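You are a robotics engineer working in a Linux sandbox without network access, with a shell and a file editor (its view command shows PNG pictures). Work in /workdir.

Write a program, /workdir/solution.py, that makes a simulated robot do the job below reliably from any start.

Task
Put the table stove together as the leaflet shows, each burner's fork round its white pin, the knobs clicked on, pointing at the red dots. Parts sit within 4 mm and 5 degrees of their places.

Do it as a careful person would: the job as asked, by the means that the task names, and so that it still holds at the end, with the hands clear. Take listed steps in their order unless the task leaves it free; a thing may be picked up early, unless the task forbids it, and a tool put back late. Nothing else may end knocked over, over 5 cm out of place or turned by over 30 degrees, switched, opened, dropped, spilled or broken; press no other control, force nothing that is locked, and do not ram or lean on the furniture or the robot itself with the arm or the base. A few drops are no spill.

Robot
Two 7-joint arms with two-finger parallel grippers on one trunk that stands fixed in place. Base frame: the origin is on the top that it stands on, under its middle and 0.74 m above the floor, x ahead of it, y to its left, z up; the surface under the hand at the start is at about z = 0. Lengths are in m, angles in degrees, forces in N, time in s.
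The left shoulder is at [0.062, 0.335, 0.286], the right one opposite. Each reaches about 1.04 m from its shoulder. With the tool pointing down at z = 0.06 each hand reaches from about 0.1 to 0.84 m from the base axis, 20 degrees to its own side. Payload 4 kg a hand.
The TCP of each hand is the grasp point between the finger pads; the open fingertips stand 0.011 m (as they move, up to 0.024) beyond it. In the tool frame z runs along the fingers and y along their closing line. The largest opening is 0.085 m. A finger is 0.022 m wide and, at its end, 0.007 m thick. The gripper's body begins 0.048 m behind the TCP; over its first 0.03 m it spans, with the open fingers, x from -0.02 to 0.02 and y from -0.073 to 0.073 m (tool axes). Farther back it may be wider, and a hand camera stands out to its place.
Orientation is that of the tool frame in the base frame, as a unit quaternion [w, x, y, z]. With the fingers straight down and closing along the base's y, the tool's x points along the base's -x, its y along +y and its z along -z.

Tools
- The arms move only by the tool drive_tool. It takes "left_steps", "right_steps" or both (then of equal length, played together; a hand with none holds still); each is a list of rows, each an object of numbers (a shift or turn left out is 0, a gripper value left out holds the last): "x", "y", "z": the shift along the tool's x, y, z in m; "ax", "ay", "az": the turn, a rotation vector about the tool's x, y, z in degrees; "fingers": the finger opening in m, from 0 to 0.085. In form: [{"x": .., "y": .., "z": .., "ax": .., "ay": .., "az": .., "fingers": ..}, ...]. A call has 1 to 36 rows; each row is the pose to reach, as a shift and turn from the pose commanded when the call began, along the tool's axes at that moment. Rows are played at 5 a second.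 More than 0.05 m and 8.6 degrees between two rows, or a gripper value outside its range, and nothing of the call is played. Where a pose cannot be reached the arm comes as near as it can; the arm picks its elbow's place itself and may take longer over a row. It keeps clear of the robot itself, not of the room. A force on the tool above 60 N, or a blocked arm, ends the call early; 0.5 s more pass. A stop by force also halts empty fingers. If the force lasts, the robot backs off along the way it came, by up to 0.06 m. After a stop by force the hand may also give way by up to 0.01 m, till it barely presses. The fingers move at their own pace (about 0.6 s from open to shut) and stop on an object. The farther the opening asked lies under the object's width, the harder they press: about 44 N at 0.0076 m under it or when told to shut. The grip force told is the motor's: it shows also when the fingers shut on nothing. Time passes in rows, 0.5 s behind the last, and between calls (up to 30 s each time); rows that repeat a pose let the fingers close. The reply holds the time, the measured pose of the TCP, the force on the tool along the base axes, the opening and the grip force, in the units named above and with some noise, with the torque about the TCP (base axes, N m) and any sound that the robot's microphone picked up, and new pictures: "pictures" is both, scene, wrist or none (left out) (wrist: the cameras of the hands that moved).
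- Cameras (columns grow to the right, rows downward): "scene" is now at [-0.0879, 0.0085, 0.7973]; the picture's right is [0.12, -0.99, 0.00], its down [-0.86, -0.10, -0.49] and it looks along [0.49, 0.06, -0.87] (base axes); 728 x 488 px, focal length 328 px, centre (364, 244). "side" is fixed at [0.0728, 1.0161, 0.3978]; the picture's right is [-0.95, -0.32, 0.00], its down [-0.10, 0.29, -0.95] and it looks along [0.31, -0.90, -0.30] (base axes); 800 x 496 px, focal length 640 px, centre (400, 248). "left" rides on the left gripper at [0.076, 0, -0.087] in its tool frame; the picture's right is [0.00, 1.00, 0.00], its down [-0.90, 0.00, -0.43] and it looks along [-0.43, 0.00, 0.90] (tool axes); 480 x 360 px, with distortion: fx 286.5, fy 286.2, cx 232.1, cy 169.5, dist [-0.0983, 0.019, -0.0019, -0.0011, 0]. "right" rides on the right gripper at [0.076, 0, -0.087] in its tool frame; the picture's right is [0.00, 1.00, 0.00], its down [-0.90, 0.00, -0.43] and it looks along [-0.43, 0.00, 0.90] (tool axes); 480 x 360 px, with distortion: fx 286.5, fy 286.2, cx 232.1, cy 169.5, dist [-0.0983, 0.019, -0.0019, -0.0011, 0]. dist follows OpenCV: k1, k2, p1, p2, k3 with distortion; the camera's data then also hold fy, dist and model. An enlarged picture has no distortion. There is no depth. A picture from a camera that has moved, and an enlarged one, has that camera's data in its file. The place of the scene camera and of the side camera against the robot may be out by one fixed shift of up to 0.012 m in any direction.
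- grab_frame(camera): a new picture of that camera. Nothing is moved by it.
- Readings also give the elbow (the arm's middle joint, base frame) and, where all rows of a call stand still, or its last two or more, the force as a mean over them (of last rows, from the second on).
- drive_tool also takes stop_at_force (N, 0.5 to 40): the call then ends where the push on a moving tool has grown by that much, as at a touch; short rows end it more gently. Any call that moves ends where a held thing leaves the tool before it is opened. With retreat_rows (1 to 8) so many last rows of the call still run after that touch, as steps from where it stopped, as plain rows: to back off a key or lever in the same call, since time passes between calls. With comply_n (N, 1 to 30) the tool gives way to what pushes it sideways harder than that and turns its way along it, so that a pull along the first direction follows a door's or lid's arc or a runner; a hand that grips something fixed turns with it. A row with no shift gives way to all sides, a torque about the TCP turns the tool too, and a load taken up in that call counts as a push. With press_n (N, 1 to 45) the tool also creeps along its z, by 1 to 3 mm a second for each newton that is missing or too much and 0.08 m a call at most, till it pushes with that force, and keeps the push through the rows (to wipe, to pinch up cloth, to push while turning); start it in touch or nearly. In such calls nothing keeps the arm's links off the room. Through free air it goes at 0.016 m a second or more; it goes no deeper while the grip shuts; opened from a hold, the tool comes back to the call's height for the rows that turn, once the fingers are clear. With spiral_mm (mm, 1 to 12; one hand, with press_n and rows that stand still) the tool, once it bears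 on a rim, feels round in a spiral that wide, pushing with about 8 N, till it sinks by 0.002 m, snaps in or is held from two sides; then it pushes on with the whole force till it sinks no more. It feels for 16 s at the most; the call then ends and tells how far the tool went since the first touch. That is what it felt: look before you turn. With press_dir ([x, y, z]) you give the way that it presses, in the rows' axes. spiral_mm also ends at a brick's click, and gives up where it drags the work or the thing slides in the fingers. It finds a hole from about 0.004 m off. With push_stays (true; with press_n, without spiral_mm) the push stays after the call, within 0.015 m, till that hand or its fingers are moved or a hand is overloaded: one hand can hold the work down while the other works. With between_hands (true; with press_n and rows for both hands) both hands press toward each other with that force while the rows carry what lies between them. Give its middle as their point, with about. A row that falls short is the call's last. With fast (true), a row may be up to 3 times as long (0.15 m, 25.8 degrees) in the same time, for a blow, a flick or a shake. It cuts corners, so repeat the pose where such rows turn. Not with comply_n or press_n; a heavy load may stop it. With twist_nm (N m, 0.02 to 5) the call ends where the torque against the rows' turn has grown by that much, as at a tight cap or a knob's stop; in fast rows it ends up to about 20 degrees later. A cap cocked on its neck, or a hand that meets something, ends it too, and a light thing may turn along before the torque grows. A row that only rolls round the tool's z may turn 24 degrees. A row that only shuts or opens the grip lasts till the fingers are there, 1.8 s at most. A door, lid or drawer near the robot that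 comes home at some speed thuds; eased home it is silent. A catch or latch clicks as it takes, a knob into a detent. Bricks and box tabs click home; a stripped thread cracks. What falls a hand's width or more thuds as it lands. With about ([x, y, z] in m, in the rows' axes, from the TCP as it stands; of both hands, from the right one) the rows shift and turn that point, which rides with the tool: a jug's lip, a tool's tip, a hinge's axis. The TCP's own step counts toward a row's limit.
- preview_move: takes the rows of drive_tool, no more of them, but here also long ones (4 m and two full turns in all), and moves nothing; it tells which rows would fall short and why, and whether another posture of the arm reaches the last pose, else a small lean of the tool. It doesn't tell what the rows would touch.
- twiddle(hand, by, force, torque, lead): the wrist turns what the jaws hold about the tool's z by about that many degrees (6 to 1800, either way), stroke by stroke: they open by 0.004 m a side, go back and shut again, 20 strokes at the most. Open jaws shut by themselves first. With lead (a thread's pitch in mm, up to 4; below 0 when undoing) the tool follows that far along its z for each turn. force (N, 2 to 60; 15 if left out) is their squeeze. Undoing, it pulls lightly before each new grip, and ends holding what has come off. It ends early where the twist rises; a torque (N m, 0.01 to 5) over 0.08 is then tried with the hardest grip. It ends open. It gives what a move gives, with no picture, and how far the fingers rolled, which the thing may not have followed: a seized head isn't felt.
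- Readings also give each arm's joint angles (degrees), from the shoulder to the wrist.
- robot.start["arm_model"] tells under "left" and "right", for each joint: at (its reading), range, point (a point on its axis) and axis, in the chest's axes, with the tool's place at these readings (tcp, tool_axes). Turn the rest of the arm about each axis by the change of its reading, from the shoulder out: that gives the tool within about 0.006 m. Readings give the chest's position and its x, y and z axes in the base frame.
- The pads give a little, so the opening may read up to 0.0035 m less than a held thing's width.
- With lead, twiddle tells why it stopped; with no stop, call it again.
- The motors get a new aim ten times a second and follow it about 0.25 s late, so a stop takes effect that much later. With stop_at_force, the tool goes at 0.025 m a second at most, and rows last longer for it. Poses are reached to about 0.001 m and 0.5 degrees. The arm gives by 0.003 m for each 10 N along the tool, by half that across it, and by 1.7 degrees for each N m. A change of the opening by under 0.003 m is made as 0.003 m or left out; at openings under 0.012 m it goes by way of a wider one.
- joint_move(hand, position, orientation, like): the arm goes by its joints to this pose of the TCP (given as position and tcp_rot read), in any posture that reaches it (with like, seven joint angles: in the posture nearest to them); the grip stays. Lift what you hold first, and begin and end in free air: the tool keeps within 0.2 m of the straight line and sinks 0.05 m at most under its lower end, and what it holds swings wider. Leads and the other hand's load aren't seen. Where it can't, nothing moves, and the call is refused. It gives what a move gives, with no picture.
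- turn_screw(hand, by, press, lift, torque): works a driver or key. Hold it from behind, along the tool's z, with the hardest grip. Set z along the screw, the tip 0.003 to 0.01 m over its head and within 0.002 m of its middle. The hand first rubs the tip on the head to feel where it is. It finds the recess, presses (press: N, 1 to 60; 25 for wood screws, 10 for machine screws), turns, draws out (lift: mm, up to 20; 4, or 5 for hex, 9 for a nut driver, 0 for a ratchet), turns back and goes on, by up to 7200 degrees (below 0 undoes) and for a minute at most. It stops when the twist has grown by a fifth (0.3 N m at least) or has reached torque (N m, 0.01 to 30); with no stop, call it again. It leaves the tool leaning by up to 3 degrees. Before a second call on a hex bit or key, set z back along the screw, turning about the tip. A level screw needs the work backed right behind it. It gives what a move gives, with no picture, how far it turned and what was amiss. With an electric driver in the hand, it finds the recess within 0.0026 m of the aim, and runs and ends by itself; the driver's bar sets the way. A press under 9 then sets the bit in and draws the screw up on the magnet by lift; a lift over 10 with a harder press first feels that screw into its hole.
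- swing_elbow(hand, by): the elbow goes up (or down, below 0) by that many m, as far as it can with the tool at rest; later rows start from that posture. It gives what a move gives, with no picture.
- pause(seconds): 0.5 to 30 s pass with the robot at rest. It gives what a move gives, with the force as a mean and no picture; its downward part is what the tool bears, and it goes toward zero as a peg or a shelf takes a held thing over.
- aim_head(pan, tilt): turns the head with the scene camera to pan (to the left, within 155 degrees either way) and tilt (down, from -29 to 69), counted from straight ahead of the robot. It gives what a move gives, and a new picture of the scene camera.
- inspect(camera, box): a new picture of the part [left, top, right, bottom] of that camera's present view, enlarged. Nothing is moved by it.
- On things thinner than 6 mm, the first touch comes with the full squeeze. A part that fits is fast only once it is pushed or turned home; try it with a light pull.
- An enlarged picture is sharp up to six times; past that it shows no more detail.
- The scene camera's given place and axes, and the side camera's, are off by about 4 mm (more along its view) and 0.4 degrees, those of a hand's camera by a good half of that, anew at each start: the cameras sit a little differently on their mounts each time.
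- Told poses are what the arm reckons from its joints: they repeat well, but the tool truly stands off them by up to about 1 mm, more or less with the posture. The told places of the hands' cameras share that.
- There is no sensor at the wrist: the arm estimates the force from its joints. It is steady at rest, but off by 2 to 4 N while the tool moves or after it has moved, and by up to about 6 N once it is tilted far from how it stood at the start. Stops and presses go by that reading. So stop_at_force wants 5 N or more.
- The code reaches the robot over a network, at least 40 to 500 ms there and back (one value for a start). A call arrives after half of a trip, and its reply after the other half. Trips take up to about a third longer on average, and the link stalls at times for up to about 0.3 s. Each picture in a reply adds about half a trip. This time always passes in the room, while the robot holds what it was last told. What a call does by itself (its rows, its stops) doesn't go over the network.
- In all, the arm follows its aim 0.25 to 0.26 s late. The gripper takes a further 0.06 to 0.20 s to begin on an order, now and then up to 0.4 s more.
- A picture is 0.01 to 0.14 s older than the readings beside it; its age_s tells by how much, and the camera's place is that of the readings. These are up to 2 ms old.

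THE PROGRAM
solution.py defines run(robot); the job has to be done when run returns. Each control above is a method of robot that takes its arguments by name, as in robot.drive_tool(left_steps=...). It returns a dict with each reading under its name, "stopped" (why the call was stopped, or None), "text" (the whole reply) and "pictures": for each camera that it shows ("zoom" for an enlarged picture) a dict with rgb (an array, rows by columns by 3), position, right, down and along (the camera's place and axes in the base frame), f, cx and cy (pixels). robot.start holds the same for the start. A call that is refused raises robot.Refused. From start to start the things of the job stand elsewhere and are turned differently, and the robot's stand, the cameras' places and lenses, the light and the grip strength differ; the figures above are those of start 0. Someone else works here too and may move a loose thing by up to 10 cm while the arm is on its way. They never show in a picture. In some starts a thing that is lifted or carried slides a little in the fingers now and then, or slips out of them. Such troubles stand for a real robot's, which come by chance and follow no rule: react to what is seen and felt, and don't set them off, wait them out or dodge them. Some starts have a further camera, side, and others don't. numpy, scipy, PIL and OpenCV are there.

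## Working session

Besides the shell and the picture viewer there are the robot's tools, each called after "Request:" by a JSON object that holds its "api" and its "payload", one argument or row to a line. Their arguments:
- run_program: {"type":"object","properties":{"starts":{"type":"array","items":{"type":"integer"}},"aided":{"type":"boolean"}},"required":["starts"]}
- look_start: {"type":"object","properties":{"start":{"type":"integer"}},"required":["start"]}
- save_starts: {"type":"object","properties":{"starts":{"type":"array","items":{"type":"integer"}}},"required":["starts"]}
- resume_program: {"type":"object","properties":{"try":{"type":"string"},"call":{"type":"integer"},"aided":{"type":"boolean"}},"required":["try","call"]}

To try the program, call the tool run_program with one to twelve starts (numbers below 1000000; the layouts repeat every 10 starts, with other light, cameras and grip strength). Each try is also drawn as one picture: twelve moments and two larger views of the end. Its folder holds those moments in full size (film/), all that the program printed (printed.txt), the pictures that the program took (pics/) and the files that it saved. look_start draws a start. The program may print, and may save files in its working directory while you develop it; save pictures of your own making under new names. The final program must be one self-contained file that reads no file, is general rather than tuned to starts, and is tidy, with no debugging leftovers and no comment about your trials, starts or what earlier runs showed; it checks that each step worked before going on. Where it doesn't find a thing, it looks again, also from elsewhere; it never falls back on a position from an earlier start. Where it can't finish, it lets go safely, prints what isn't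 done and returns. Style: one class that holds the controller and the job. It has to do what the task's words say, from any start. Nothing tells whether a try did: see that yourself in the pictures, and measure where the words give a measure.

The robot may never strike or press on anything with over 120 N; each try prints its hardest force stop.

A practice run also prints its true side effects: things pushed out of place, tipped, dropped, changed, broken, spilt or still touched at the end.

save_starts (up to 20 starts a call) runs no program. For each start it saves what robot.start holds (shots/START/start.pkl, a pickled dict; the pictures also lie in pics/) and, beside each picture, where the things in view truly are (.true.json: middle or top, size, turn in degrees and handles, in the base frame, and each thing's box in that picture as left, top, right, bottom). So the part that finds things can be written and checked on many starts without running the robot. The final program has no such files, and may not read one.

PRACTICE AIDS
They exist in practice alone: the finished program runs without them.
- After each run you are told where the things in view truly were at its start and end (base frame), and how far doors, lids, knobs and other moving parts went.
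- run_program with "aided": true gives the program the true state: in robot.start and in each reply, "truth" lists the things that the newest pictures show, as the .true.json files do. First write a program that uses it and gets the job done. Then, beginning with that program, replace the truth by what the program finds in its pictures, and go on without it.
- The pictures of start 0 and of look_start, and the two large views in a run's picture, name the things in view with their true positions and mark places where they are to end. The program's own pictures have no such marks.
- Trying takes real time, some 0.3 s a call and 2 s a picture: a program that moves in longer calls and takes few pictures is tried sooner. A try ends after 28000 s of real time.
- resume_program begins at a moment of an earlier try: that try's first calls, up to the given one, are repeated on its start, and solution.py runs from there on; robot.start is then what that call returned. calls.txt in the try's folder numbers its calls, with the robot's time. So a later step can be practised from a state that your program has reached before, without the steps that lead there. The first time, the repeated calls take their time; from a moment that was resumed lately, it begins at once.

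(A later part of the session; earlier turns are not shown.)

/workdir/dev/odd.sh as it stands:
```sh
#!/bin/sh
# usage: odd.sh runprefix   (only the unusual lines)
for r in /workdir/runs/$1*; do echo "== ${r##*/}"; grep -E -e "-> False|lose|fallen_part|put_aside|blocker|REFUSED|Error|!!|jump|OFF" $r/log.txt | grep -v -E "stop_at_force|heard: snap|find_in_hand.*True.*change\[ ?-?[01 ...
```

```bash
cd /workdir; dev/odd.sh 021 150 | head -c 24000
```

```text
== 021_start100
c91 search [drip pan,large burner,small burner,large flame ring,small flame ring,large burner cap,small burner cap,pan support,knob ring,gas knob] -> 
c91 blocker drip pan<281.0 -243.3 0.0 y0.0 t0.0>s1.00n144 0 -> None 
c111 blocker drip pan<232.2 306.3 0.0 y0.0 t0.0>s1.00n144 1 -> None 
c129 blocker large burner<283.5 463.9 0.0 y69.9 t0.0>s0.94n186 0 -> None 
c150 blocker small burner<322.9 -398.7 0.0 y76.6 t0.0>s0.90n161 1 -> None 
c171 blocker large flame ring<225.3 194.5 0.0 y0.0 t0.0>s0.90n123 0 -> None 
c176 measure large -> False large flame ring<220.6 192.4 0.0 y0.0 t0.0>s0.02n123
c177 pick large flame ring 0 -> False 
c177 blocker large flame ring<225.2 193.4 0.0 y0.0 t0.0>s0.85n123 0 -> None 
c179 pick large flame ring 0 -> False 
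c179 blocker large flame ring<286.4 189.3 0.0 y0.0 t0.0>s0.83n123 0 -> None 
c197 blocker small flame ring<165.2 -404.5 0.0 y0.0 t0.0>s0.79n92 1 -> None 
c232 blocker large burner cap<654.7 467.9 0.0 y0.0 t0.0>s0.90n70 0 -> None 
c253 blocker small burner cap<574.8 -459.8 0.0 y0.0 t0.0>s0.93n55 1 -> None 
c274 blocker pan support<582.8 -304.5 0.0 y3.1 t0.0>s0.93n217 0 -> None 
c295 blocker pan support<458.5 377.2 0.0 y-4.1 t0.0>s0.96n206 1 -> None 
c317 blocker knob ring<406.5 198.1 0.0 y0.0 t0.0>s0.81n107 0 -> None 
c337 blocker knob ring<403.6 -314.7 0.0 y0.0 t0.0>s0.77n107 1 -> None 
c355 blocker gas knob<391.6 -452.4 0.0 y49.2 t0.0>s0.92n86 0 -> None 
c378 blocker gas knob<196.5 469.1 0.0 y-129.7 t0.0>s0.89n113 1 -> None 
c398 blocker gas knob<270.0 295.0 0.0 y-30.0 t0.0>s0.85n117 1 -> None 
== 021_start101
c37 blocker drip pan<285.0 55.1 0.0 y0.0 t0.0>s0.94n127 0 -> None 
c56 blocker drip pan<165.5 -583.2 0.0 y0.0 t0.0>s0.90n110 1 -> None 
c78 blocker large burner<191.3 187.0 0.0 y63.3 t0.0>s0.94n173 0 -> None 
c99 blocker small burner<299.0 -588.0 0.0 y-173.6 t0.0>s0.85n161 1 -> None 
c118 blocker large flame ring<381.4 253.2 0.0 y0.0 t0.0>s0.79n123 0 -> None 
c124 measure large -> False large flame ring<383.9 252.2 0.0 y0.0 t0.0>s0.00n123
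c125 pick large flame ring 0 -> False 
c125 blocker large flame ring<381.9 254.2 0.0 y0.0 t0.0>s0.94n123 0 -> None 
c127 pick large flame ring 0 -> False 
c127 blocker large flame ring<478.2 228.8 0.0 y0.0 t0.0>s0.85n123 0 -> None 
c136 !! drive_tool ['stopped in row 4 (right hand): the held thing left the tool; the commanded pose is now the measured one']
c137 > lose large flame ring<478.8 228.8 89.1 y0.1 t0.5>s0.89n123 True
c155 fallen_part 3 large flame ring [483. 235. 0.] 115 -> large flame ring<479.4 229.9 0.0 y91.2 t0.0>s0.94n490 T0 E[-0.6 -0.1 -0.3] tt0/0
c170 fallen_part 6 large flame ring [479. 230. 10.] 15 -> large flame ring<479.5 230.0 0.0 y82.1 t0.0>s0.93n985 T0 E[-0.5 0. -0.3] tt0/0
c170 blocker large flame ring<479.5 230.0 0.0 y82.1 t0.0>s0.93n985 0 -> None 
c191 blocker small flame ring<216.8 -718.7 0.0 y0.0 t0.0>s0.98n92 1 -> None 
c212 blocker large burner cap<277.5 334.9 0.0 y0.0 t0.0>s0.60n70 0 -> None 
c232 blocker small burner cap<464.5 -791.1 0.0 y0.0 t0.0>s0.93n55 1 -> None 
c243 !! drive_tool ['stopped in row 4 (right hand): the held thing left the tool; the commanded pose is now the measured one']
c244 > lose small burner cap<465.0 -791.5 85.6 y0.1 t1.0>s0.98n55 True
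c260 fallen_part 3 small burner cap [ 464. -790. 0.] 115 -> small burner cap<448.8 -803.4 0.0 y120.1 t0.0>s0.80n276 T0 E[-0.2 1.6 -0.1] tt0/0
c275 fallen_part 6 small burner cap [ 449. -803. 8.] 15 -> small burner cap<448.7 -803.4 0.0 y-121.8 t0.0>s0.79n556 T0 E[-0.3 1.6 -0.1] tt0/0
c275 blocker small burner cap<448.7 -803.4 0.0 y-121.8 t0.0>s0.79n556 1 -> None 
c294 blocker pan support<501.3 -595.2 0.0 y64.0 t0.0>s0.92n247 0 -> None 
c305 !! drive_tool ['stopped in row 1 (right hand): the held thing left the tool; the commanded pose is now the measured one']
c305 slide right <466.1 -578.0 208.5 y-26.2 t0.3> -> False err[ -0.4 -0.3 -26.7] 0.1 q[-31 29 -1 92 1 59 -6] F[0.7, -0.7, -0.6] w0.0
c305 > lose pan support<502.6 -595.4 92.0 y63.8 t0.1>s0.97n197 True
c321 fallen_part 3 pan support [ 513. -590. 0.] 115 -> pan support<486.6 -590.4 0.0 y60.5 t0.0>s0.96n793 T0 E[-0.4 0.6 -0. ]dy0 tt0/0
c336 fallen_part 6 pan support [ 487. -590. 37.] 15 -> pan support<486.7 -590.3 0.0 y-29.5 t0.0>s0.95n1672 T0 E[-0.3 0.7 0. ]dy0 tt0/0
c336 blocker pan support<486.7 -590.3 0.0 y-29.5 t0.0>s0.95n1672 0 -> None 
c356 blocker pan support<477.3 76.5 0.0 y26.6 t0.0>s0.90n208 1 -> None 
c377 blocker knob ring<645.2 -696.7 0.0 y0.0 t0.0>s0.87n107 0 -> None 
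c398 blocker knob ring<388.9 344.5 0.0 y0.0 t0.0>s0.85n107 1 -> None 
c420 blocker gas knob<313.6 -738.1 0.0 y24.7 t0.0>s0.88n105 0 -> None 
c446 blocker gas knob<291.2 222.9 0.0 y-60.2 t0.0>s0.84n115 1 -> None 
== 021_start102
c43 blocker drip pan<222.3 313.3 0.0 y0.0 t0.0>s0.99n144 0 -> None 
c64 blocker drip pan<196.7 -286.8 0.0 y0.0 t0.0>s0.91n67 1 -> None 
c72 measure drip -> False drip pan<196.9 -288.2 0.0 y0.0 t0.0>s0.04n132
c73 pick drip pan 1 -> False 
c73 blocker drip pan<197.5 -287.5 0.0 y0.0 t0.0>s0.99n139 1 -> None 
c75 pick drip pan 1 -> False 
c75 blocker drip pan<253.5 -296.7 0.0 y0.0 t0.0>s1.00n140 1 -> None 
c94 blocker large burner<203.4 489.8 0.0 y-155.8 t0.0>s0.96n186 0 -> None 
c116 blocker small burner<127.6 -433.5 0.0 y159.1 t0.0>s0.95n154 1 -> None 
c137 blocker large flame ring<459.1 388.9 0.0 y0.0 t0.0>s0.90n123 0 -> None 
c156 blocker small flame ring<423.1 -497.1 0.0 y0.0 t0.0>s0.80n92 1 -> None 
c176 blocker large burner cap<635.4 354.7 0.0 y0.0 t0.0>s0.99n70 0 -> None 
c187 !! drive_tool ['heard: thud']
c188 !! joint_move ['stopped (left hand): the held thing left the tool; the commanded pose is now the measured one']
c189 > lose large burner cap<633.3 355.2 90.4 y0.1 t0.7>s0.86n70 True
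c205 fallen_part 3 large burner cap [623. 358. 0.] 115 -> large burner cap<633.4 377.0 0.0 y156.2 t0.0>s0.85n340 T0 E[-0.6 0. -0.1] tt0/0
c220 fallen_part 6 large burner cap [633. 377. 8.] 15 -> large burner cap<633.4 377.1 0.0 y29.6 t0.0>s0.86n678 T0 E[-0.6 0.1 -0.1] tt0/0
c220 blocker large burner cap<633.4 377.1 0.0 y29.6 t0.0>s0.86n678 0 -> None 
c240 blocker small burner cap<404.5 -426.0 0.0 y0.0 t0.0>s0.91n55 1 -> None 
c260 blocker pan support<493.4 -300.0 0.0 y-3.3 t0.0>s0.91n225 0 -> None 
c282 blocker pan support<484.7 193.1 0.0 y13.2 t0.0>s0.92n255 1 -> None 
c301 blocker knob ring<645.2 -473.4 0.0 y0.0 t0.0>s0.84n107 0 -> None 
c321 blocker knob ring<649.2 537.7 0.0 y0.0 t0.0>s0.95n107 1 -> None 
c343 blocker gas knob<434.2 544.6 0.0 y30.8 t0.0>s0.76n100 0 -> None 
c365 blocker gas knob<321.5 -410.7 0.0 y-110.3 t0.0>s0.94n85 1 -> None 
== 021_start103
c52 blocker drip pan<289.9 -549.7 0.0 y0.0 t0.0>s0.99n134 0 -> None 
c74 blocker drip pan<197.2 30.5 0.0 y0.0 t0.0>s1.00n144 1 -> None 
c93 blocker large burner<215.4 163.9 0.0 y-158.2 t0.0>s0.96n186 0 -> None 
c112 blocker small burner<104.7 -589.8 0.0 y157.9 t0.0>s0.93n148 1 -> None 
c132 blocker large flame ring<414.2 345.0 0.0 y0.0 t0.0>s0.76n123 0 -> None 
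c152 blocker small flame ring<159.6 -390.8 0.0 y0.0 t0.0>s0.88n92 1 -> None 
c172 blocker large burner cap<168.4 302.8 0.0 y0.0 t0.0>s0.69n70 0 -> None 
c192 blocker small burner cap<357.9 -776.7 0.0 y0.0 t0.0>s0.95n55 1 -> None 
c212 blocker pan support<451.9 -554.6 0.0 y-1.8 t0.0>s0.89n203 0 -> None 
c232 blocker pan support<500.8 41.5 0.0 y80.4 t0.0>s0.92n162 1 -> None 
c252 blocker knob ring<349.8 53.7 0.0 y0.0 t0.0>s0.87n107 0 -> None 
c273 blocker knob ring<509.4 -715.4 0.0 y0.0 t0.0>s0.84n107 1 -> None 
c293 blocker gas knob<227.2 -719.2 0.0 y-6.6 t0.0>s0.92n89 0 -> None 
c317 blocker gas knob<304.2 334.7 0.0 y-92.9 t0.0>s0.95n111 1 -> None 
c333 blocker gas knob<273.4 41.7 0.0 y-30.0 t0.0>s0.85n96 1 -> None 
== 021_start104
c37 blocker drip pan<263.0 338.3 0.0 y0.0 t0.0>s1.00n144 0 -> None 
c57 blocker drip pan<215.9 -257.1 0.0 y0.0 t0.0>s0.86n84 1 -> None 
c79 blocker large burner<151.0 474.5 0.0 y36.1 t0.0>s0.98n177 0 -> None 
c99 blocker small burner<246.2 -399.5 0.0 y-55.8 t0.0>s0.93n161 1 -> None 
c119 blocker large flame ring<571.4 562.6 0.0 y0.0 t0.0>s0.91n123 0 -> None 
c140 blocker small flame ring<552.7 -501.3 0.0 y0.0 t0.0>s0.88n92 1 -> None 
c160 blocker large burner cap<293.6 478.8 0.0 y0.0 t0.0>s0.90n70 0 -> None 
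c180 blocker small burner cap<623.8 -319.1 0.0 y0.0 t0.0>s0.86n51 1 -> None 
c203 blocker pan support<467.0 -309.5 0.0 y-0.0 t0.0>s0.89n255 0 -> None 
c223 blocker pan support<475.9 362.5 0.0 y14.4 t0.0>s0.97n180 1 -> None 
c245 blocker knob ring<442.8 637.7 0.0 y0.0 t0.0>s0.76n107 0 -> None 
c255 > lose knob ring<440.2 639.0 0.0 y0.0 t0.0>s0.88n107 True
c271 fallen_part 3 knob ring [441. 647. 0.] 115 -> knob ring<456.2 568.2 0.0 y13.6 t0.0>s0.75n617 T0 E[ 0.2 1.2 -0.5] tt0/0
c286 fallen_part 6 knob ring [456. 568. 4.] 15 -> knob ring<456.2 568.2 0.0 y59.8 t0.0>s0.76n1233 T0 E[ 0.2 1.2 -0.5] tt0/0
c286 pick knob ring 0 -> False 
c286 blocker knob ring<456.2 568.2 0.0 y59.8 t0.0>s0.76n1233 0 -> None 
c307 blocker knob ring<614.3 -420.3 0.0 y0.0 t0.0>s0.82n107 1 -> None 
c328 blocker gas knob<205.8 566.4 0.0 y76.8 t0.0>s0.94n115 0 -> None 
c342 !! joint_move ['heard: thud', 'stopped (left hand): the held thing left the tool; the commanded pose is now the measured one']
c343 > lose gas knob<387.3 272.5 154.7 y20.9 t0.5>s0.80n111 True
c359 fallen_part 3 gas knob [392. 272. 0.] 115 -> gas knob<367.7 313.3 0.0 y1.7 t0.0>s0.96n338 T0 E[ 1.7 0.3 -0.4]dy-0 tt0/0
c374 fallen_part 6 gas knob [368. 313. 14.] 15 -> gas knob<367.6 313.3 0.0 y2.0 t0.0>s0.93n682 T0 E[ 1.6 0.3 -0.5]dy-0 tt0/0
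c404 blocker gas knob<367.6 313.3 0.0 y2.0 t0.0>s0.93n682 0 -> None 
c427 blocker gas knob<182.6 -497.3 0.0 y135.1 t0.0>s0.98n86 1 -> None 
== 021_start105
c43 blocker drip pan<211.8 323.2 0.0 y0.0 t0.0>s0.99n144 0 -> None 
c62 blocker drip pan<292.3 -230.8 0.0 y0.0 t0.0>s0.99n134 1 -> None 
c81 blocker large burner<112.3 526.9 0.0 y-135.1 t0.0>s0.96n186 0 -> None 
c104 blocker small burner<198.4 -373.4 0.0 y-55.7 t0.0>s0.88n161 1 -> None 
c123 blocker large flame ring<367.5 503.1 0.0 y0.0 t0.0>s0.89n123 0 -> None 
c144 blocker small flame ring<377.2 -384.5 0.0 y0.0 t0.0>s0.88n92 1 -> None 
c165 blocker large burner cap<646.8 423.4 0.0 y0.0 t0.0>s0.99n70 0 -> None 
c188 blocker small burner cap<481.6 -461.2 0.0 y0.0 t0.0>s0.91n55 1 -> None 
c208 blocker pan support<528.2 -286.8 0.0 y21.8 t0.0>s0.97n204 0 -> None 
c228 blocker pan support<466.5 335.6 0.0 y78.0 t0.0>s0.91n160 1 -> None 
c251 blocker knob ring<590.2 604.6 0.0 y0.0 t0.0>s0.89n107 0 -> None 
c273 blocker knob ring<204.9 -460.9 0.0 y0.0 t0.0>s0.81n107 1 -> None 
c296 blocker gas knob<330.2 -477.0 0.0 y34.8 t0.0>s0.94n108 0 -> None 
c323 blocker gas knob<249.7 526.2 0.0 y-101.5 t0.0>s0.91n85 1 -> None 
== 021_start106
c69 blocker drip pan<201.6 35.6 0.0 y0.0 t0.0>s0.93n144 0 -> None 
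c88 blocker drip pan<251.0 -572.6 0.0 y0.0 t0.0>s0.98n144 1 -> None 
c106 blocker large burner<43.1 131.8 0.0 y149.2 t0.0>s0.97n185 0 -> None 
c125 blocker small burner<132.9 -696.7 0.0 y173.6 t0.0>s0.90n156 1 -> None 
c147 blocker large flame ring<58.9 -113.3 0.0 y0.0 t0.0>s1.00n123 0 -> None 
c170 blocker small flame ring<368.6 -837.1 0.0 y0.0 t0.0>s0.89n92 1 -> None 
c190 blocker large burner cap<286.5 276.8 0.0 y0.0 t0.0>s0.97n70 0 -> None 
c212 blocker small burner cap<231.0 -826.9 0.0 y0.0 t0.0>s0.96n55 1 -> None 
c234 blocker pan support<533.9 -645.4 0.0 y10.7 t0.0>s0.93n266 0 -> None 
c256 blocker pan support<591.6 152.1 0.0 y58.6 t0.0>s0.93n269 1 -> None 
c275 blocker knob ring<338.2 178.5 0.0 y0.0 t0.0>s0.67n107 0 -> None 
c295 blocker knob ring<566.3 -793.9 0.0 y0.0 t0.0>s0.80n107 1 -> None 
c316 blocker gas knob<248.7 -720.9 0.0 y95.2 t0.0>s0.99n89 0 -> None 
c339 blocker gas knob<155.5 203.9 0.0 y-24.3 t0.0>s0.76n110 1 -> None 
== 021_start107
c43 blocker drip pan<188.9 39.7 0.0 y0.0 t0.0>s0.88n144 0 -> None 
c62 blocker drip pan<63.5 -602.8 0.0 y0.0 t0.0>s1.00n74 1 -> None 
c81 blocker large burner<91.2 182.2 0.0 y-66.6 t0.0>s0.92n185 0 -> None 
c91 set_on_stove 0 -> False 
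c99 > lose large burner<440.0 -170.0 0.0 y-140.0 t0.0>s0.89n186 False
c105 put_aside -> None 
c135 blocker large burner<440.7 -169.8 0.0 y-139.9 t0.0>s0.91n181 0 -> None 
c154 blocker small burner<263.1 -744.9 0.0 y18.3 t0.0>s0.98n161 1 -> None 
c176 blocker large flame ring<607.5 114.2 0.0 y0.0 t0.0>s0.89n123 0 -> None 
c186 !! drive_tool ['stopped in row 4 (right hand): the held thing left the tool; the commanded pose is now the measured one']
c187 > lose large flame ring<607.7 113.8 88.7 y0.2 t0.4>s0.85n123 True
c207 fallen_part 3 large flame ring [610. 115. 0.] 115 -> large flame ring<611.9 113.5 0.0 y-17.1 t0.0>s0.87n495 T0 E[ 0.9 -0.5 -0.3] tt0/0
c223 fallen_part 6 large flame ring [612. 114. 10.] 15 -> large flame ring<612.2 113.8 0.0 y109.2 t0.0>s0.88n984 T0 E[ 1.2 -0.2 -0.3] tt0/0
c223 blocker large flame ring<612.2 113.8 0.0 y109.2 t0.0>s0.88n984 0 -> None 
c248 blocker small flame ring<258.1 -593.6 0.0 y0.0 t0.0>s1.00n92 1 -> None 
c270 blocker large burner cap<371.6 260.2 0.0 y0.0 t0.0>s0.94n70 0 -> None 
c290 blocker small burner cap<477.5 -789.8 0.0 y0.0 t0.0>s0.93n55 1 -> None 
c297 measure small -> False small burner cap<478.9 -789.7 0.0 y0.0 t0.0>s0.04n55
c298 pick small burner cap 1 -> False 
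c298 blocker small burner cap<476.8 -789.6 0.0 y0.0 t0.0>s0.71n55 1 -> None 
c300 pick small burner cap 1 -> False 
c300 blocker small burner cap<545.1 -821.9 0.0 y0.0 t0.0>s0.95n55 1 -> None 
c320 blocker pan support<387.9 20.1 0.0 y80.3 t0.0>s0.94n236 0 -> None 
c340 blocker pan support<417.3 -618.6 0.0 y83.1 t0.0>s0.88n223 1 -> None 
c360 blocker knob ring<439.3 178.7 0.0 y0.0 t0.0>s0.92n86 0 -> None 
c380 blocker knob ring<454.4 -879.6 0.0 y0.0 t0.0>s0.89n85 1 -> None 
c400 blocker gas knob<176.2 187.4 0.0 y110.7 t0.0>s0.97n91 0 -> None 
c424 blocker gas knob<270.3 -844.8 0.0 y164.2 t0.0>s0.98n116 1 -> None 
c435 !! joint_move ['heard: thud', 'stopped (right hand): the held thing left the tool; the commanded pose is now the measured one']
c436 > lose gas knob<421.6 -301.4 130.1 y107.1 t0.6>s0.95n111 True
c452 fallen_part 3 gas knob [ 410. -310. 0.] 115 -> gas knob<428.6 -311.8 0.0 y108.6 t0.0>s0.79n334 T0 E[ 0.6 -0.8 -0.5]dy-0 tt0/0
c467 fallen_part 6 gas knob [ 429. -312. 14.] 15 -> gas knob<428.6 -311.8 0.0 y108.7 t0.0>s0.79n657 T0 E[ 0.6 -0.8 -0.4]dy-0 tt0/0
c497 blocker gas knob<428.6 -311.8 0.0 y108.7 t0.0>s0.79n657 1 -> None 
== 021_start108
c52 blocker drip pan<381.1 -369.0 0.0 y0.0 t0.0>s0.82n144 0 -> None 
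c74 blocker drip pan<95.1 172.1 0.0 y0.0 t0.0>s0.92n144 1 -> None 
c95 blocker large burner<177.1 438.5 0.0 y63.9 t0.0>s0.88n171 0 -> None 
c117 blocker small burner<138.7 -516.0 0.0 y83.1 t0.0>s0.96n147 1 -> None 
c137 blocker large flame ring<382.0 535.1 0.0 y0.0 t0.0>s0.72n123 0 -> None 
c157 blocker small flame ring<179.5 -378.1 0.0 y0.0 t0.0>s0.79n92 1 -> None 
c168 !! joint_move ['heard: thud', 'stopped (left hand): the held thing left the tool; the commanded pose is now the measured one']
c169 > lose small flame ring<241.3 -340.5 104.6 y-15.7 t0.7>s0.83n92 True
c185 fallen_part 3 small flame ring [ 237. -335. 0.] 115 -> small flame ring<234.3 -305.3 20.5 y65.1 t0.4>s0.88n354 T180 E[-0.8 -0.3 0.8] tt180/180
c203 fallen_part 6 small flame ring [ 234. -305. 11.] 15 -> small flame ring<234.6 -305.3 20.7 y72.7 t0.8>s0.84n723 T179 E[-0.6 -0.3 1. ] tt180/179
c203 blocker small flame ring<234.6 -305.3 20.7 y72.7 t0.8>s0.84n723 1 -> None 
c213 set_on_table array(250, 18, 2, 4, 4) -> False 
c213 set_on_table array(250, 18, 2, 4, 4) -> False 
c213 set_on_table array(250, 18, 2, 4, 4) -> False 
c213 set_on_table array(250, 18, 2, 4, 4) -> False 
c213 set_on_table array(250, 18, 2, 4, 4) -> False 
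c213 REFUSED joint_move it found no way there; nothing moved
c213 travel right <530.8 -115.4 130.6 y110.7 t65.1> -> False err[-291.1 -199. -12.4] 176.1 q[-33 37 1 125 22 64 11] F[1.9, -1.3, -2.2] w41.5
c218 !! drive_tool ['heard: thud', 'stopped in row 2 (right hand): the held thing left the tool; the commanded pose is now the measured one']
c219 > lose small flame ring<352.7 385.0 96.6 y142.1 t66.1>s0.77n93 True
c240 fallen_part 3 small flame ring [362. 390. 0.] 115 -> small flame ring<333.8 337.6 0.0 y143.3 t0.0>s0.88n370 T0 E[-1.2 -0.4 -0.3] tt0/0
c255 fallen_part 6 small flame ring [334. 338. 10.] 15 -> small flame ring<333.7 337.6 0.0 y-119.4 t0.0>s0.88n750 T0 E[-1.3 -0.4 -0.3] tt0/0
c255 blocker small flame ring<333.7 337.6 0.0 y-119.4 t0.0>s0.88n750 1 -> None 
c274 blocker large burner cap<465.9 419.3 0.0 y0.0 t0.0>s0.85n55 0 -> None 
c293 blocker small burner cap<390.9 -569.9 0.0 y0.0 t0.0>s0.89n55 1 -> None 
c314 blocker pan support<606.7 -380.9 0.0 y54.7 t0.0>s0.93n270 0 -> None 
c335 blocker pan support<484.9 276.4 0.0 y83.8 t0.0>s0.94n211 1 -> None 
c354 blocker knob ring<524.7 -603.6 0.0 y0.0 t0.0>s0.63n107 0 -> None 
c377 blocker knob ring<282.1 349.2 0.0 y0.0 t0.0>s0.81n107 1 -> None 
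c392 feel right <263.2 -150.5 90.1 y-29.6 t11.4> 7 -> False 
c400 feel right <267.2 -153.4 90.1 y150.5 t6.3> 7 -> False 
c410 blocker gas knob<238.7 -548.9 0.0 y-135.8 t0.0>s0.87n115 0 -> None 
c433 blocker gas knob<257.2 426.0 0.0 y-11.1 t0.0>s0.90n86 1 -> None 
== 021_start109
c54 blocker drip pan<194.2 71.8 0.0 y0.0 t0.0>s0.99n132 0 -> None 
c74 blocker drip pan<45.5 -506.6 0.0 y0.0 t0.0>s1.00n144 1 -> None 
c98 blocker large burner<30.7 206.3 0.0 y155.8 t0.0>s0.96n183 0 -> None 
c118 blocker small burner<22.5 -734.1 0.0 y14.5 t0.0>s0.96n161 1 -> None 
c143 blocker large flame ring<252.1 225.8 0.0 y0.0 t0.0>s0.99n123 0 -> None 
c163 blocker small flame ring<447.6 -674.6 0.0 y0.0 t0.0>s0.89n92 1 -> None 
c182 blocker large burner cap<531.2 94.1 0.0 y0.0 t0.0>s0.94n70 0 -> None 
c202 blocker small burner cap<264.0 -699.4 0.0 y0.0 t0.0>s0.91n55 1 -> None 
c224 blocker pan support<352.6 -537.2 0.0 y0.5 t0.0>s0.88n199 0 -> None 
c245 blocker pan support<381.1 89.1 0.0 y1.9 t0.0>s0.97n218 1 -> None 
c267 blocker knob ring<499.0 -517.4 0.0 y0.0 t0.0>s0.78n107 0 -> None 
c288 blocker knob ring<391.1 281.8 0.0 y0.0 t0.0>s0.88n107 1 -> None 
c311 blocker gas knob<117.9 -828.2 0.0 y146.9 t0.0>s0.95n109 0 -> None 
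c337 blocker gas knob<221.8 373.9 0.0 y161.6 t0.0>s0.97n93 1 -> None 
c353 blocker gas knob<177.5 55.0 0.0 y180.0 t0.0>s0.98n96 1 -> None 
```

```bash
cd /workdir; ls runs/021_start108 | grep -v pkl; sed -i 's/put_aside|blocker|REFUSED/put_aside|blocker.*-> [a-z]|REFUSED/' dev/odd.sh; cat dev/det.sh; dev/det.sh 021_start108 377 410 200
```

```text
calls.txt
film
film.png
log.txt
pics
printed.txt
solution.py
#!/bin/sh
awk -v a=$2 -v b=$3 '{c=substr($2,2)+0} (c>=a && c<=b)' /workdir/runs/$1/log.txt | grep -v -E "look_at|look left|look right|take_stock.*\[\]" | sed -E 's/ +/ /g; s/^ ?[0-9]+ //; s/ view//; s/err\[[^]]*\] 0\.[0-9] //' | cut -c1-${4:-190}
c377 sits_right knob ring<263.3 31.1 70.0 y60.7 t0.0>s0.89n107 [view] -> True knob ring<262.8 32.3 70.2 y60.7 t0.6>s0.64n107
c377 carry knob ring<263.3 31.1 70.0 y60.7 t0.0>s0.89n107 0 -> None 
c377 work_on knob ring 0 -> None 
c377 > work_on knob ring 1
c377 plan knob ring<282.1 349.2 0.0 y0.0 t0.0>s0.81n107 1 -> plan right c1.7 lean8 w47 st1 spotNone 
c377 plan knob ring<282.1 349.2 0.0 y0.0 t0.0>s0.81n107 1 -> plan right c1.7 lean8 w47 st1 spotNone 
c377 blocker knob ring<282.1 349.2 0.0 y0.0 t0.0>s0.81n107 1 -> None 
c377 > carry knob ring<282.1 349.2 0.0 y0.0 t0.0>s0.81n107 1
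c377 plan knob ring<282.1 349.2 0.0 y0.0 t0.0>s0.81n107 1 -> plan right c1.7 lean8 w47 st1 spotNone 
c378 travel right <278.6 336.0 123.4 y75.0 t8.0> -> True q[71 58 2 48 -1 67 -3] F[-0.3, -1.2, 0.4] w64.7
c379 measure knob ring<282.8 347.7 0.0 y0.0 t0.0>s0.72n107 4 -> True knob ring<282.8 347.7 0.0 y0.0 t0.0>s0.72n107
c379 plan knob ring<282.8 347.7 0.0 y0.0 t0.0>s0.72n107 1 -> plan right c1.5 lean8 w47 st1 spotNone 
c380 slide right <281.4 342.4 63.9 y75.0 t8.0> -> True q[71 62 2 49 -1 61 -3] F[-0.7, 0.1, 1.8] w64.7
c381 measure knob ring<282.6 347.7 0.0 y0.0 t0.0>s0.82n107 2 -> True knob ring<282.6 347.7 0.0 y0.0 t0.0>s0.82n107
c382 slide right <281.9 344.9 46.1 y75.0 t8.0> -> True q[71 64 2 49 -1 60 -3] F[-0.1, -1.3, 0.6] w64.7
c383 slide right <282.7 347.8 24.3 y75.0 t8.0> {'stop_at_force': 8} -> True q[71 66 2 48 -1 58 -3] F[-0.1, 0.2, 0.2] w64.7
c383 feel right <282.7 347.8 24.3 y75.0 t8.0> 1.5 -> True 
c384 fingers right 0 -> None w46.7
c385 find_in_hand -> True s0.80 change[ 0. -0.6 0.2][0.2 0.5 0.1] E[-0.7 -1. -0.6] tt0/1
c386 slide right <282.7 347.8 114.3 y75.0 t8.0> -> True q[71 60 2 44 -2 68 -3] F[1.3, -1.9, -0.3] w46.7
c386 pick knob ring<282.6 347.7 0.0 y0.0 t0.0>s0.82n107 1 -> True 
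c388 travel right <265.5 -153.5 154.5 y-29.3 t7.5> -> True q[ 52 8 -4 132 -11 39 86] F[1.3, 0.7, 1.0] w46.4
c389 find_in_hand -> True s0.88 change[ 0.6 1.1 -0.3][-1.1 -2.8 -0.2] E[ 0.5 -0.7 4.7] tt8/3
c389 find_stove -> None stove<386.8 -58.2 -0.0 y-89.4 t0.0>s0.59n81
c390 slide right <263.7 -151.0 124.0 y-29.6 t10.3> -> True q[ 57 12 -5 136 -18 30 97] F[-1.2, -1.5, 2.6] w46.4
c391 find_in_hand -> True s0.74 change[0. 0. 0.1][ 0.5 -1.1 0. ] E[ 0.6 -0.7 4.7] tt5/1
c391 find_stove -> None stove<386.8 -58.8 -0.0 y-89.5 t0.0>s0.66n64
c392 slide right <263.2 -150.5 90.1 y-29.6 t11.4> {'stop_at_force': 17} -> False q[ 58 17 -4 138 -25 24 105] F[0.1, -0.8, 0.0] w46.4
c392 feel right <263.2 -150.5 90.1 y-29.6 t11.4> 7 -> False 
c393 slide right <263.7 -151.0 154.0 y-29.6 t10.3> -> True q[ 53 7 0 133 -16 38 94] F[0.0, 0.1, 0.8] w46.4
c394 travel right <266.0 -153.1 154.1 y150.4 t11.4> -> True q[ 26 13 4 126 12 47 -129] F[0.9, -0.1, -2.0] w46.4
c395 find_in_hand -> True s0.79 change[ 1.3 -0.4 0.1][0.4 3.2 0.1] E[-0.3 1. 2.6] tt0/3
c395 find_stove -> None stove<388.1 -59.3 -0.0 y-89.5 t0.0>s0.73n41
c396 slide right <267.3 -153.4 124.0 y150.5 t8.1> -> True q[ 29 16 4 130 10 38 -125] F[1.0, 0.6, -0.5] w46.4
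c397 find_in_hand -> True s0.70 change[0.5 0.2 0.1][-0.5 1.5 -0. ] E[-1.2 1.1 2.2] tt4/1
c397 find_stove -> None stove<388.0 -59.3 -0.0 y-89.5 t0.0>s0.84n19
c398 slide right <267.1 -153.3 124.2 y150.4 t6.6> -> True q[ 30 16 4 130 8 38 -123] F[-0.3, 0.1, -0.5] w46.4
c399 find_in_hand -> True s0.68 change[ 0.2 -0.2 -0. ][0.4 0.3 0. ] E[-1.1 0.9 2.5] tt5/1
c399 find_stove -> None stove<387.6 -59.3 -0.0 y-89.5 t0.0>s0.90n20
c400 slide right <267.2 -153.4 90.1 y150.5 t6.3> {'stop_at_force': 8} -> False q[ 32 19 2 133 10 31 -124] F[-0.6, -0.5, 1.7] w46.4
c400 feel right <267.2 -153.4 90.1 y150.5 t6.3> 7 -> False 
c401 slide right <267.1 -153.3 154.2 y150.4 t6.6> -> True q[ 32 11 2 128 8 45 -122] F[1.4, 0.6, -1.2] w46.4
c402 travel right <264.1 -152.7 154.1 y15.5 t6.3> -> True q[ 49 6 -5 135 -4 34 31] F[1.5, -0.3, 0.3] w46.4
c403 find_in_hand -> True s0.75 change[-1.8 -0.3 -0.2][-1. -1.2 -0. ] E[0.3 0.5 2.2] tt1/2
c403 find_stove -> None stove<386.7 -59.1 -0.0 y-89.4 t0.0>s0.59n64
c404 slide right <264.5 -153.0 124.1 y15.5 t7.5> -> True q[ 44 10 -1 140 -6 24 33] F[-0.5, -1.2, 2.1] w46.4
c405 find_in_hand -> True s0.74 change[-0.3 0.2 -0. ][ 0.3 0.2 -0. ] E[0.2 0.1 2.6] tt1/0
c405 find_stove -> None stove<386.9 -59.7 -0.0 y-89.4 t0.0>s0.73n56
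c406 slide right <264.9 -153.1 90.2 y15.5 t7.3> {'stop_at_force': 17} -> False q[ 46 15 -2 142 -8 17 35] F[0.7, -1.5, 0.9] w46.4
c406 feel right <264.9 -153.1 90.2 y15.5 t7.3> 7 -> True 
c407 fingers right 64 -> None w64.4
c408 slide right <261.8 -154.3 121.4 y15.6 t7.3> -> True q[ 45 10 -1 140 -7 23 34] F[1.0, -0.4, -0.7] w64.4
c409 slide right <253.0 -157.8 195.8 y15.6 t7.3> -> True q[ 45 -2 0 133 -4 43 32] F[0.0, -1.4, -1.0] w64.4
c409 set_on_stove 1 -> True 
c410 sits_right knob ring<264.8 -152.9 70.0 y-59.4 t0.0>s0.82n107 [view] -> True knob ring<263.2 -152.4 70.1 y-59.4 t0.2>s0.83n107
c410 carry knob ring<264.8 -152.9 70.0 y-59.4 t0.0>s0.82n107 1 -> None 
c410 work_on knob ring 1 -> None 
c410 > work_on gas knob 0
c410 plan gas knob<238.7 -548.9 0.0 y-135.8 t0.0>s0.87n115 0 -> plan right c0.4 lean-0 w12 st0 spotNone 
c410 plan gas knob<257.2 426.0 0.0 y-11.1 t0.0>s0.90n86 0 -> plan right c1.5 lean16 w12 st0 spotNone 
c410 plan gas knob<238.7 -548.9 0.0 y-135.8 t0.0>s0.87n115 0 -> plan right c0.4 lean-0 w12 st0 spotNone 
c410 blocker gas knob<238.7 -548.9 0.0 y-135.8 t0.0>s0.87n115 0 -> None 
c410 > carry gas knob<238.7 -548.9 0.0 y-135.8 t0.0>s0.87n115 0
c410 plan gas knob<238.7 -548.9 0.0 y-135.8 t0.0>s0.87n115 0 -> plan right c0.4 lean-0 w12 st0 spotNone 
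```

```bash
cd /workdir; dev/det.sh 021_start107 81 135 220
```

```text
c81 sits_right drip pan<216.2 -215.1 70.0 y17.4 t0.0>s0.96n132 [view] -> True drip pan<216.1 -215.0 70.3 y17.5 t0.7>s0.80n138
c81 carry drip pan<216.2 -215.1 70.0 y17.4 t0.0>s0.96n132 1 -> None 
c81 work_on drip pan 1 -> None 
c81 > work_on large burner 0
c81 plan large burner<91.2 182.2 0.0 y-66.6 t0.0>s0.92n185 0 -> plan right c2.7 lean16 w54 st0 spotNone 
c81 plan large burner<91.2 182.2 0.0 y-66.6 t0.0>s0.92n185 0 -> plan right c2.7 lean16 w54 st0 spotNone 
c81 blocker large burner<91.2 182.2 0.0 y-66.6 t0.0>s0.92n185 0 -> None 
c81 > carry large burner<91.2 182.2 0.0 y-66.6 t0.0>s0.92n185 0
c81 plan large burner<91.2 182.2 0.0 y-66.6 t0.0>s0.92n185 0 -> plan right c2.7 lean16 w54 st0 spotNone 
c82 fingers right 72 -> None w72.5
c83 travel right <69.8 165.2 137.1 y38.4 t16.0> -> True q[ 96 31 1 102 -22 41 74] F[-0.5, -1.4, 0.4] w72.5
c84 measure large burner<90.6 182.3 0.0 y-67.2 t0.0>s0.97n186 4 -> True large burner<90.6 182.3 0.0 y-67.2 t0.0>s0.97n186
c84 plan large burner<90.6 182.3 0.0 y-67.2 t0.0>s0.97n186 0 -> plan right c2.5 lean16 w54 st0 spotNone 
c85 slide right <82.1 175.7 79.4 y37.8 t16.0> -> True q[ 96 38 -1 103 -24 33 76] F[-0.2, -1.3, 0.2] w72.5
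c86 measure large burner<90.2 182.3 0.0 y-67.6 t0.0>s0.89n186 2 -> True large burner<90.2 182.3 0.0 y-67.6 t0.0>s0.89n186
c87 slide right <85.5 178.8 62.1 y37.4 t16.0> -> True q[ 96 40 -2 103 -24 31 77] F[-0.5, -1.1, -0.4] w72.5
c88 slide right <90.4 182.4 41.0 y37.4 t16.0> {'stop_at_force': 8} -> True q[ 96 42 -3 103 -24 28 78] F[-0.3, -1.4, 0.6] w72.5
c88 feel right <90.4 182.4 41.0 y37.4 t16.0> 1.5 -> True 
c89 fingers right 0 -> None w53.0
c90 find_in_hand -> True s0.95 change[ 0.4 1.3 -0.5][-1. -0.3 -0.3] E[ 0.1 -1.2 0.2]dy-1 tt1/1
c91 slide right <90.4 182.4 131.0 y37.4 t16.0> -> True q[ 94 33 1 99 -21 41 72] F[0.4, -0.6, -2.6] w53.0
c91 pick large burner<90.2 182.3 0.0 y-67.6 t0.0>s0.89n186 0 -> True 
c91 set_on_stove 0 -> False 
c93 travel right <440.1 -169.4 150.4 y-35.3 t16.4> -> True q[ 35 22 -1 116 -24 38 87] F[0.2, -0.7, -1.4] w53.0
c94 find_in_hand -> True s0.91 change[ 0.9 -0.6 0.4][ 0.1 0.5 -0.1] E[ 0.7 -0.6 0.4]dy0 tt1/1
c95 slide right <439.3 -169.4 120.5 y-35.4 t15.9> -> True q[ 36 25 -2 118 -25 33 89] F[-0.3, -0.7, -0.6] w53.0
c96 slide right <439.3 -169.4 36.5 y-35.4 t15.9> {'stop_at_force': 8} -> False q[ 40 36 -9 122 -30 19 96] F[-0.3, -1.2, 3.0] w53.0
c96 feel right <439.3 -169.4 36.5 y-35.4 t15.9> 19 -> True 
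c97 fingers right 72 -> None w72.5
c98 slide right <432.7 -166.2 65.1 y-35.0 t16.0> -> True q[ 40 32 -8 121 -28 23 95] F[0.6, -2.0, 0.9] w72.5
c99 slide right <415.2 -155.3 137.2 y-35.0 t16.0> -> True q[ 40 22 -4 118 -23 36 91] F[-0.9, -0.9, 1.5] w72.5
c99 set_on_table array(134, 18, 2, 4, 4) -> True 
c99 > lose large burner<440.0 -170.0 0.0 y-140.0 t0.0>s0.89n186 False
c100 travel right <416.4 -90.3 292.8 y-0.0 t20.0> -> True q[ 40 8 5 105 -18 54 53] F[0.1, -0.6, -1.3] w72.5
c101 fingers right 85.0 -> None w85.0
c105 search [large burner] <440.0 -170.0 0.0 y-140.0 t0.0> 5 -> True [pan support<417.3 -618.6 0.0 y83.1 t0.0>s0.88n223,small burner<263.1 -744.9 0.0 y18.3 t0.0>s0.98n161,small flame ring<258.1 -593.6 0.0 y0.0 t0.0>s1.00
c105 lose large burner<440.0 -170.0 0.0 y-140.0 t0.0>s0.89n186 False -> None 
c105 put_aside -> None 
c106 travel right <301.0 -342.3 264.4 y60.0 t10.0> -> True q[ 15 -2 -8 118 -9 70 -49] F[1.2, 0.0, -0.8] w85.0
c111 travel right <268.7 -460.4 264.4 y-90.0 t10.0> -> True q[-36 -1 -5 117 8 71 46] F[-0.2, -0.1, 0.4] w85.0
c116 travel right <214.0 -428.4 264.4 y-150.0 t10.0> -> True q[-51 -18 1 130 11 66 96] F[0.3, 0.2, 0.2] w85.0
c120 sits_right drip pan<224.1 -398.9 70.0 y-12.6 t0.0>s1.00n134 [view,view,view] -> True drip pan<224.3 -399.2 70.6 y-12.6 t0.1>s0.82n428
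c121 travel right <292.6 -268.2 264.4 y-60.0 t10.0> -> True q[ -1 -3 3 119 10 69 59] F[1.3, -1.3, 0.8] w85.0
c126 travel right <261.5 -149.8 264.4 y90.0 t10.0> -> True q[ 48 3 1 112 -7 72 -38] F[-1.4, -0.2, -0.6] w85.0
c131 travel right <197.8 -212.9 289.4 y180.0 t10.0> -> True q[ 55 -22 -1 127 -9 69 -123] F[-0.5, -0.6, 0.1] w85.0
c135 sits_right drip pan<216.2 -215.1 70.0 y17.4 t0.0>s0.96n132 [view,view,view] -> True drip pan<216.7 -215.5 70.5 y17.4 t0.2>s0.87n428
c135 review -> None 
c135 carry large burner<440.0 -170.0 0.0 y-140.0 t0.0>s0.89n186 0 -> None 
c135 work_on large burner 0 -> None 
c135 > work_on large burner 0
c135 plan large burner<440.7 -169.8 0.0 y-139.9 t0.0>s0.91n181 0 -> plan right c2.6 lean16 w54 st0 spotNone 
c135 plan large burner<440.7 -169.8 0.0 y-139.9 t0.0>s0.91n181 0 -> plan right c2.6 lean16 w54 st0 spotNone 
c135 blocker large burner<440.7 -169.8 0.0 y-139.9 t0.0>s0.91n181 0 -> None 
c135 > carry large burner<440.7 -169.8 0.0 y-139.9 t0.0>s0.91n181 0
c135 plan large burner<440.7 -169.8 0.0 y-139.9 t0.0>s0.91n181 0 -> plan right c2.6 lean16 w54 st0 spotNone 
```

```bash
cd /workdir; grep -E " c(392|400|406) " runs/021_start108/log.txt | cut -c1-260; echo; for r in runs/021*; do grep -h -E "slide.*stop_at_force.*False" $r/log.txt | sed -E 's/.*> \{(.*)\} -> False err\[([^]]*)\].*/\1 \2/' | awk '{printf "%s|", $NF} END {print ""}'; done
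```

```text
1021 c392     slide right <263.2 -150.5 90.1 y-29.6 t11.4> {'stop_at_force': 17} -> False err[ 0.5 -0.3  7. ] 0.1 q[ 58  17  -4 138 -25  24 105] F[0.1, -0.8, 0.0] w46.4
1021 c392    feel right <263.2 -150.5 90.1 y-29.6 t11.4> 7  -> False 
1032 c400     slide right <267.2 -153.4 90.1 y150.5 t6.3> {'stop_at_force': 8} -> False err[-0.6  0.2  7.7] 0.2 q[  32   19    2  133   10   31 -124] F[-0.6, -0.5, 1.7] w46.4
1032 c400    feel right <267.2 -153.4 90.1 y150.5 t6.3> 7  -> False 
1042 c406     slide right <264.9 -153.1 90.2 y15.5 t7.3> {'stop_at_force': 17} -> False err[-0.1  0.   6.4] 0.1 q[ 46  15  -2 142  -8  17  35] F[0.7, -1.5, 0.9] w46.4
1042 c406    feel right <264.9 -153.1 90.2 y15.5 t7.3> 7  -> True 

3.2|3.9|4.2|4.2|4.2|4.|4.|3.4|4.4|4.1|3.9|4.4|4.7|9.8|4.3|4.2|11.6|
4.|3.8|4.4|4.2|3.8|3.7|4.2|4.6|4.3|4.6|4.|4.5|11.5|5.1|11.9|
3.8|3.9|4.2|4.5|4.1|4.2|3.6|4.2|4.2|4.1|4.|11.|4.8|11.6|
5.|4.6|4.8|4.3|4.6|4.3|4.1|3.3|4.6|5.|4.4|4.4|4.2|11.4|3.4|4.2|9.9|
4.|3.7|4.6|6.4|4.2|4.1|3.8|3.7|4.7|4.8|4.|4.1|4.9|11.8|5.3|12.2|
4.1|3.7|4.9|4.4|4.2|4.8|3.7|3.6|4.7|5.3|6.7|4.2|4.6|11.1|4.5|12.|
3.7|4.3|4.2|4.1|3.8|3.4|3.7|4.7|4.5|4.8|11.5|4.5|9.4|
4.4|4.6|4.3|3.8|4.1|4.4|4.8|4.|3.9|5.1|11.7|13.8|5.1|
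4.2|4.6|4.2|4.3|4.|3.6|3.9|4.3|4.2|4.2|7.|7.7|6.4|5.1|11.8|4.9|11.7|
4.2|3.2|4.5|3.8|4.5|3.|3.2|3.8|4.2|4.3|4.2|4.|10.|3.7|4.5|12.2|15.9|
```

```bash
cd /workdir; awk 'length>130 {print FILENAME":"FNR": "length}' src/*.py | wc -l; awk 'length>120' src/*.py | wc -l; awk 'length>130 {print FILENAME":"FNR": "$0}' src/*.py; python3 - <<'E'
import ast,re,collections
src=open('tmp/core.py').read(); t=ast.parse(src)
names=[n.name for n in ast.walk(t) if isinstance(n,ast.FunctionDef)]+[x.id for n in t.body if isinstance(n,ast.Assign) for tt in n.targets for x in ast.walk(tt) if isinstance(x,ast.Name)]
print([n for n in names if len(re.findall(r'\b'+n+r'\b',src))<2])
print('nodoc',[n.name for n in ast.walk(t) if isinstance(n,ast.FunctionDef) and not ast.get_docstring(n)])
for f in ast.walk(t):
    if isinstance(f,ast.FunctionDef):
        st={x.id for x in ast.walk(f) if isinstance(x,ast.Name) and isinstance(x.ctx,ast.Store)}|{a.arg for a in f.args.args}
        ld={x.id for x in ast.walk(f) if isinstance(x,ast.Name) and isinstance(x.ctx,ast.Load)}
        if st-ld-{'_','self'}: print(f.name,st-ld-{'_'})
E
```

```text
15
61
src/a_geo.py:44:     pose[..., :3, :3] = Rotation.from_rotvec(twist[..., 3:].reshape(-1, 3), degrees=True).as_matrix().reshape(twist.shape[:-1] + (3, 3))
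src/a_geo.py:240: KNOB = shape('gas knob', [disc(17.8, 0, 8, BLACK), block(0, 0, 5.3, 17.2, 8, 27, BLACK), block(0, 9.8, 1.8, 6.9, 27, 27.1, WHITE)],
src/b_see.py:399:         if -6 - kind.radius / 10 < gap < 7 and part.share > .45 and part.count * kind.pitch > 6 * kind.radius * len(views) and sum(
src/c_ctl.py:179:             corners = moved(self.table.pose, np.array([(*self.table.kind.half * signs, 0) for signs in itertools.product((1, -1), repeat=2)]))
src/c_ctl.py:247:             tools, joints, cost = self.vantages(hand, moved(self.stove.pose, np.c_[aside + steps(30, 30), (-20, 0, -20), [70] * 3]), span)
src/c_ctl.py:248:             view = self.look_from(zip(cost + abs(joints[:, 6] - roll) / 20 + 2 * tools[:, Z, X], itertools.repeat(hand), tools), 1)
src/c_ctl.py:386:         picks = {hand: self.rate(hand, part, part.pose @ ways @ grips, TABLE_LEAD, kind.opening, True) + awkward for hand in HANDS}
src/c_ctl.py:400:         puts = {hand: self.rate(hand, part, self.seat(kind, station) @ ways @ grips, kind.lead, kind.opening).min(0) for hand in HANDS}
src/c_ctl.py:407:             spots = (spots[:, None] @ turn(Z, np.arange(0, 360 / max(kind.fold, 1), 30 if kind.fold else 360))).reshape(-1, 1, 1, 4, 4)
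src/c_ctl.py:411:                 return few, self.rate(hand, part, spots @ ways[::1 if kind.fold else 2] @ grips[few], TABLE_LEAD, kind.opening).min(1) + cost[few]
src/d_job.py:87:         _, likeliest = best_of(view, kind, self.stove.pose, shift(*grid(steps(5, .5), steps(5, .5))) @ self.stove.pose, 1, screens)
src/d_job.py:88:         found = max((refined([view], kind, start, (1.2, 1.2, 0, 0, 0, .15), (2, 1.2, 1), screens) for start in (self.stove.pose, likeliest)),
src/d_job.py:170:             if self.can_let_go(tool, TABLE_LEAD) and not any(overlap(thing(held.part.kind, place), other) for other in self.loose()):
src/d_job.py:224:                 found = fallen_part(self.look_round(middle_of(found), views), kind, middle_of(found), 15, self.screens(), self.table)
src/d_job.py:261:         return sorted((part for part in pile if PARTS.index(part.kind) > PARTS.index(kind)), key=lambda part: -PARTS.index(part.kind))
['__init__']
nodoc ['twist_of', 'moved', 'length', 'unit', 'tilt_of', 'steps', 'disc', 'block', 'four_ways', 'thing', 'middle_of', 'burner', 'flame_ring', 'cap', 'hand_balls', 'seen_from', 'pixels', 'pixel_size', 'projected', 'doubled', 'greenness', 'overlap', 'run', 'state', 'misses', '__init__', 'call', 'tool', 'joints', 'opening', 'parked', 'park', 'fingers', 'open_to', 'seat', 'can_let_go', 'at_seat', 'fitted', 'to_do', 'run', 'offer', 'best', 'at_spots']
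```

```bash
cd /workdir; cat dev/drop.py; cat tmp/par.py; cat dev/ed.py
```

```text
def experiment(C, N, say):
    """dev only: drops parts on purpose"""
    pick = C.pick; dropped = []; R = {}
    def g(s, part, station):
        if not R: R['r'] = np.random.default_rng(int(s.robot.start['pictures']['left']['rgb'].sum()) % 99991)
        rng = R['r']; ok = pick(s, part, station); kind = part.kind
        key = (kind.name, station)
        if not ok or station is None or key in dropped or s.held.station is None: return ok
        dropped.append(key)
        if rng.random() > (P_SMALL if kind.radius < 60 else P_BIG): return ok
        hand = s.held.hand; T = s.tool(hand); on_stove = rng.random() < P_STOVE
        for _ in range(60):
            if on_stove: P = moved(s.stove.pose, np.array([[rng.uniform(-170, 170), rng.uniform(-140, 80), rng.uniform(175, 220) + kind.tip]]))[0]
            else: P = T[:3, 3] * (1, 1, 0) + (rng.uniform(-80, 80), rng.uniform(-80, 80), rng.uniform(110, 150) + kind.tip)
            lean = rng.uniform(-25, 25) if kind.radius > 60 or on_stove else rng.uniform(*LEAN)
            G = turn(Z, rng.uniform(0, 360)) @ FINGERS_DOWN @ turn(Y, lean) @ turn(X, rng.uniform(-10, 10)); G[:3, 3] = P
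            if (abs(moved(inv(s.table.pose), P[None])[0, :2]) < s.table.kind.half - 130).all() and strain(joints_for(hand, G)) < 1.5 and s.travel(hand, G): break
        say('DROP', kind.name, s.tool(hand)[:3, 3].round(), 'stove' if on_stove else '', round(lean))
        s.call('drive_tool', **{hand + '_steps': [dict(fingers=.085)]}); s.call('pause', seconds=1.5)
        raise InterruptedError
    C.pick = g
P_SMALL, P_BIG, P_STOVE, LEAN = .3, .3, .7, (0, 90)
def sub(path, old, new):
    s=open(path).read(); assert s.count(old)==1, (s.count(old), path, old)
    open(path,'w').write(s.replace(old,new))
def between(path, start, end, new):
    s=open(path).read(); assert s.count(start)==1, (s.count(start), start); a=s.index(start); b=s.index(end,a+1) if end else len(s)
    open(path,'w').write(s[:a]+new+s[b:])
A,B,C,D=('/workdir/src/'+n for n in ('a_geo.py','b_see.py','c_ctl.py','d_job.py'))
```

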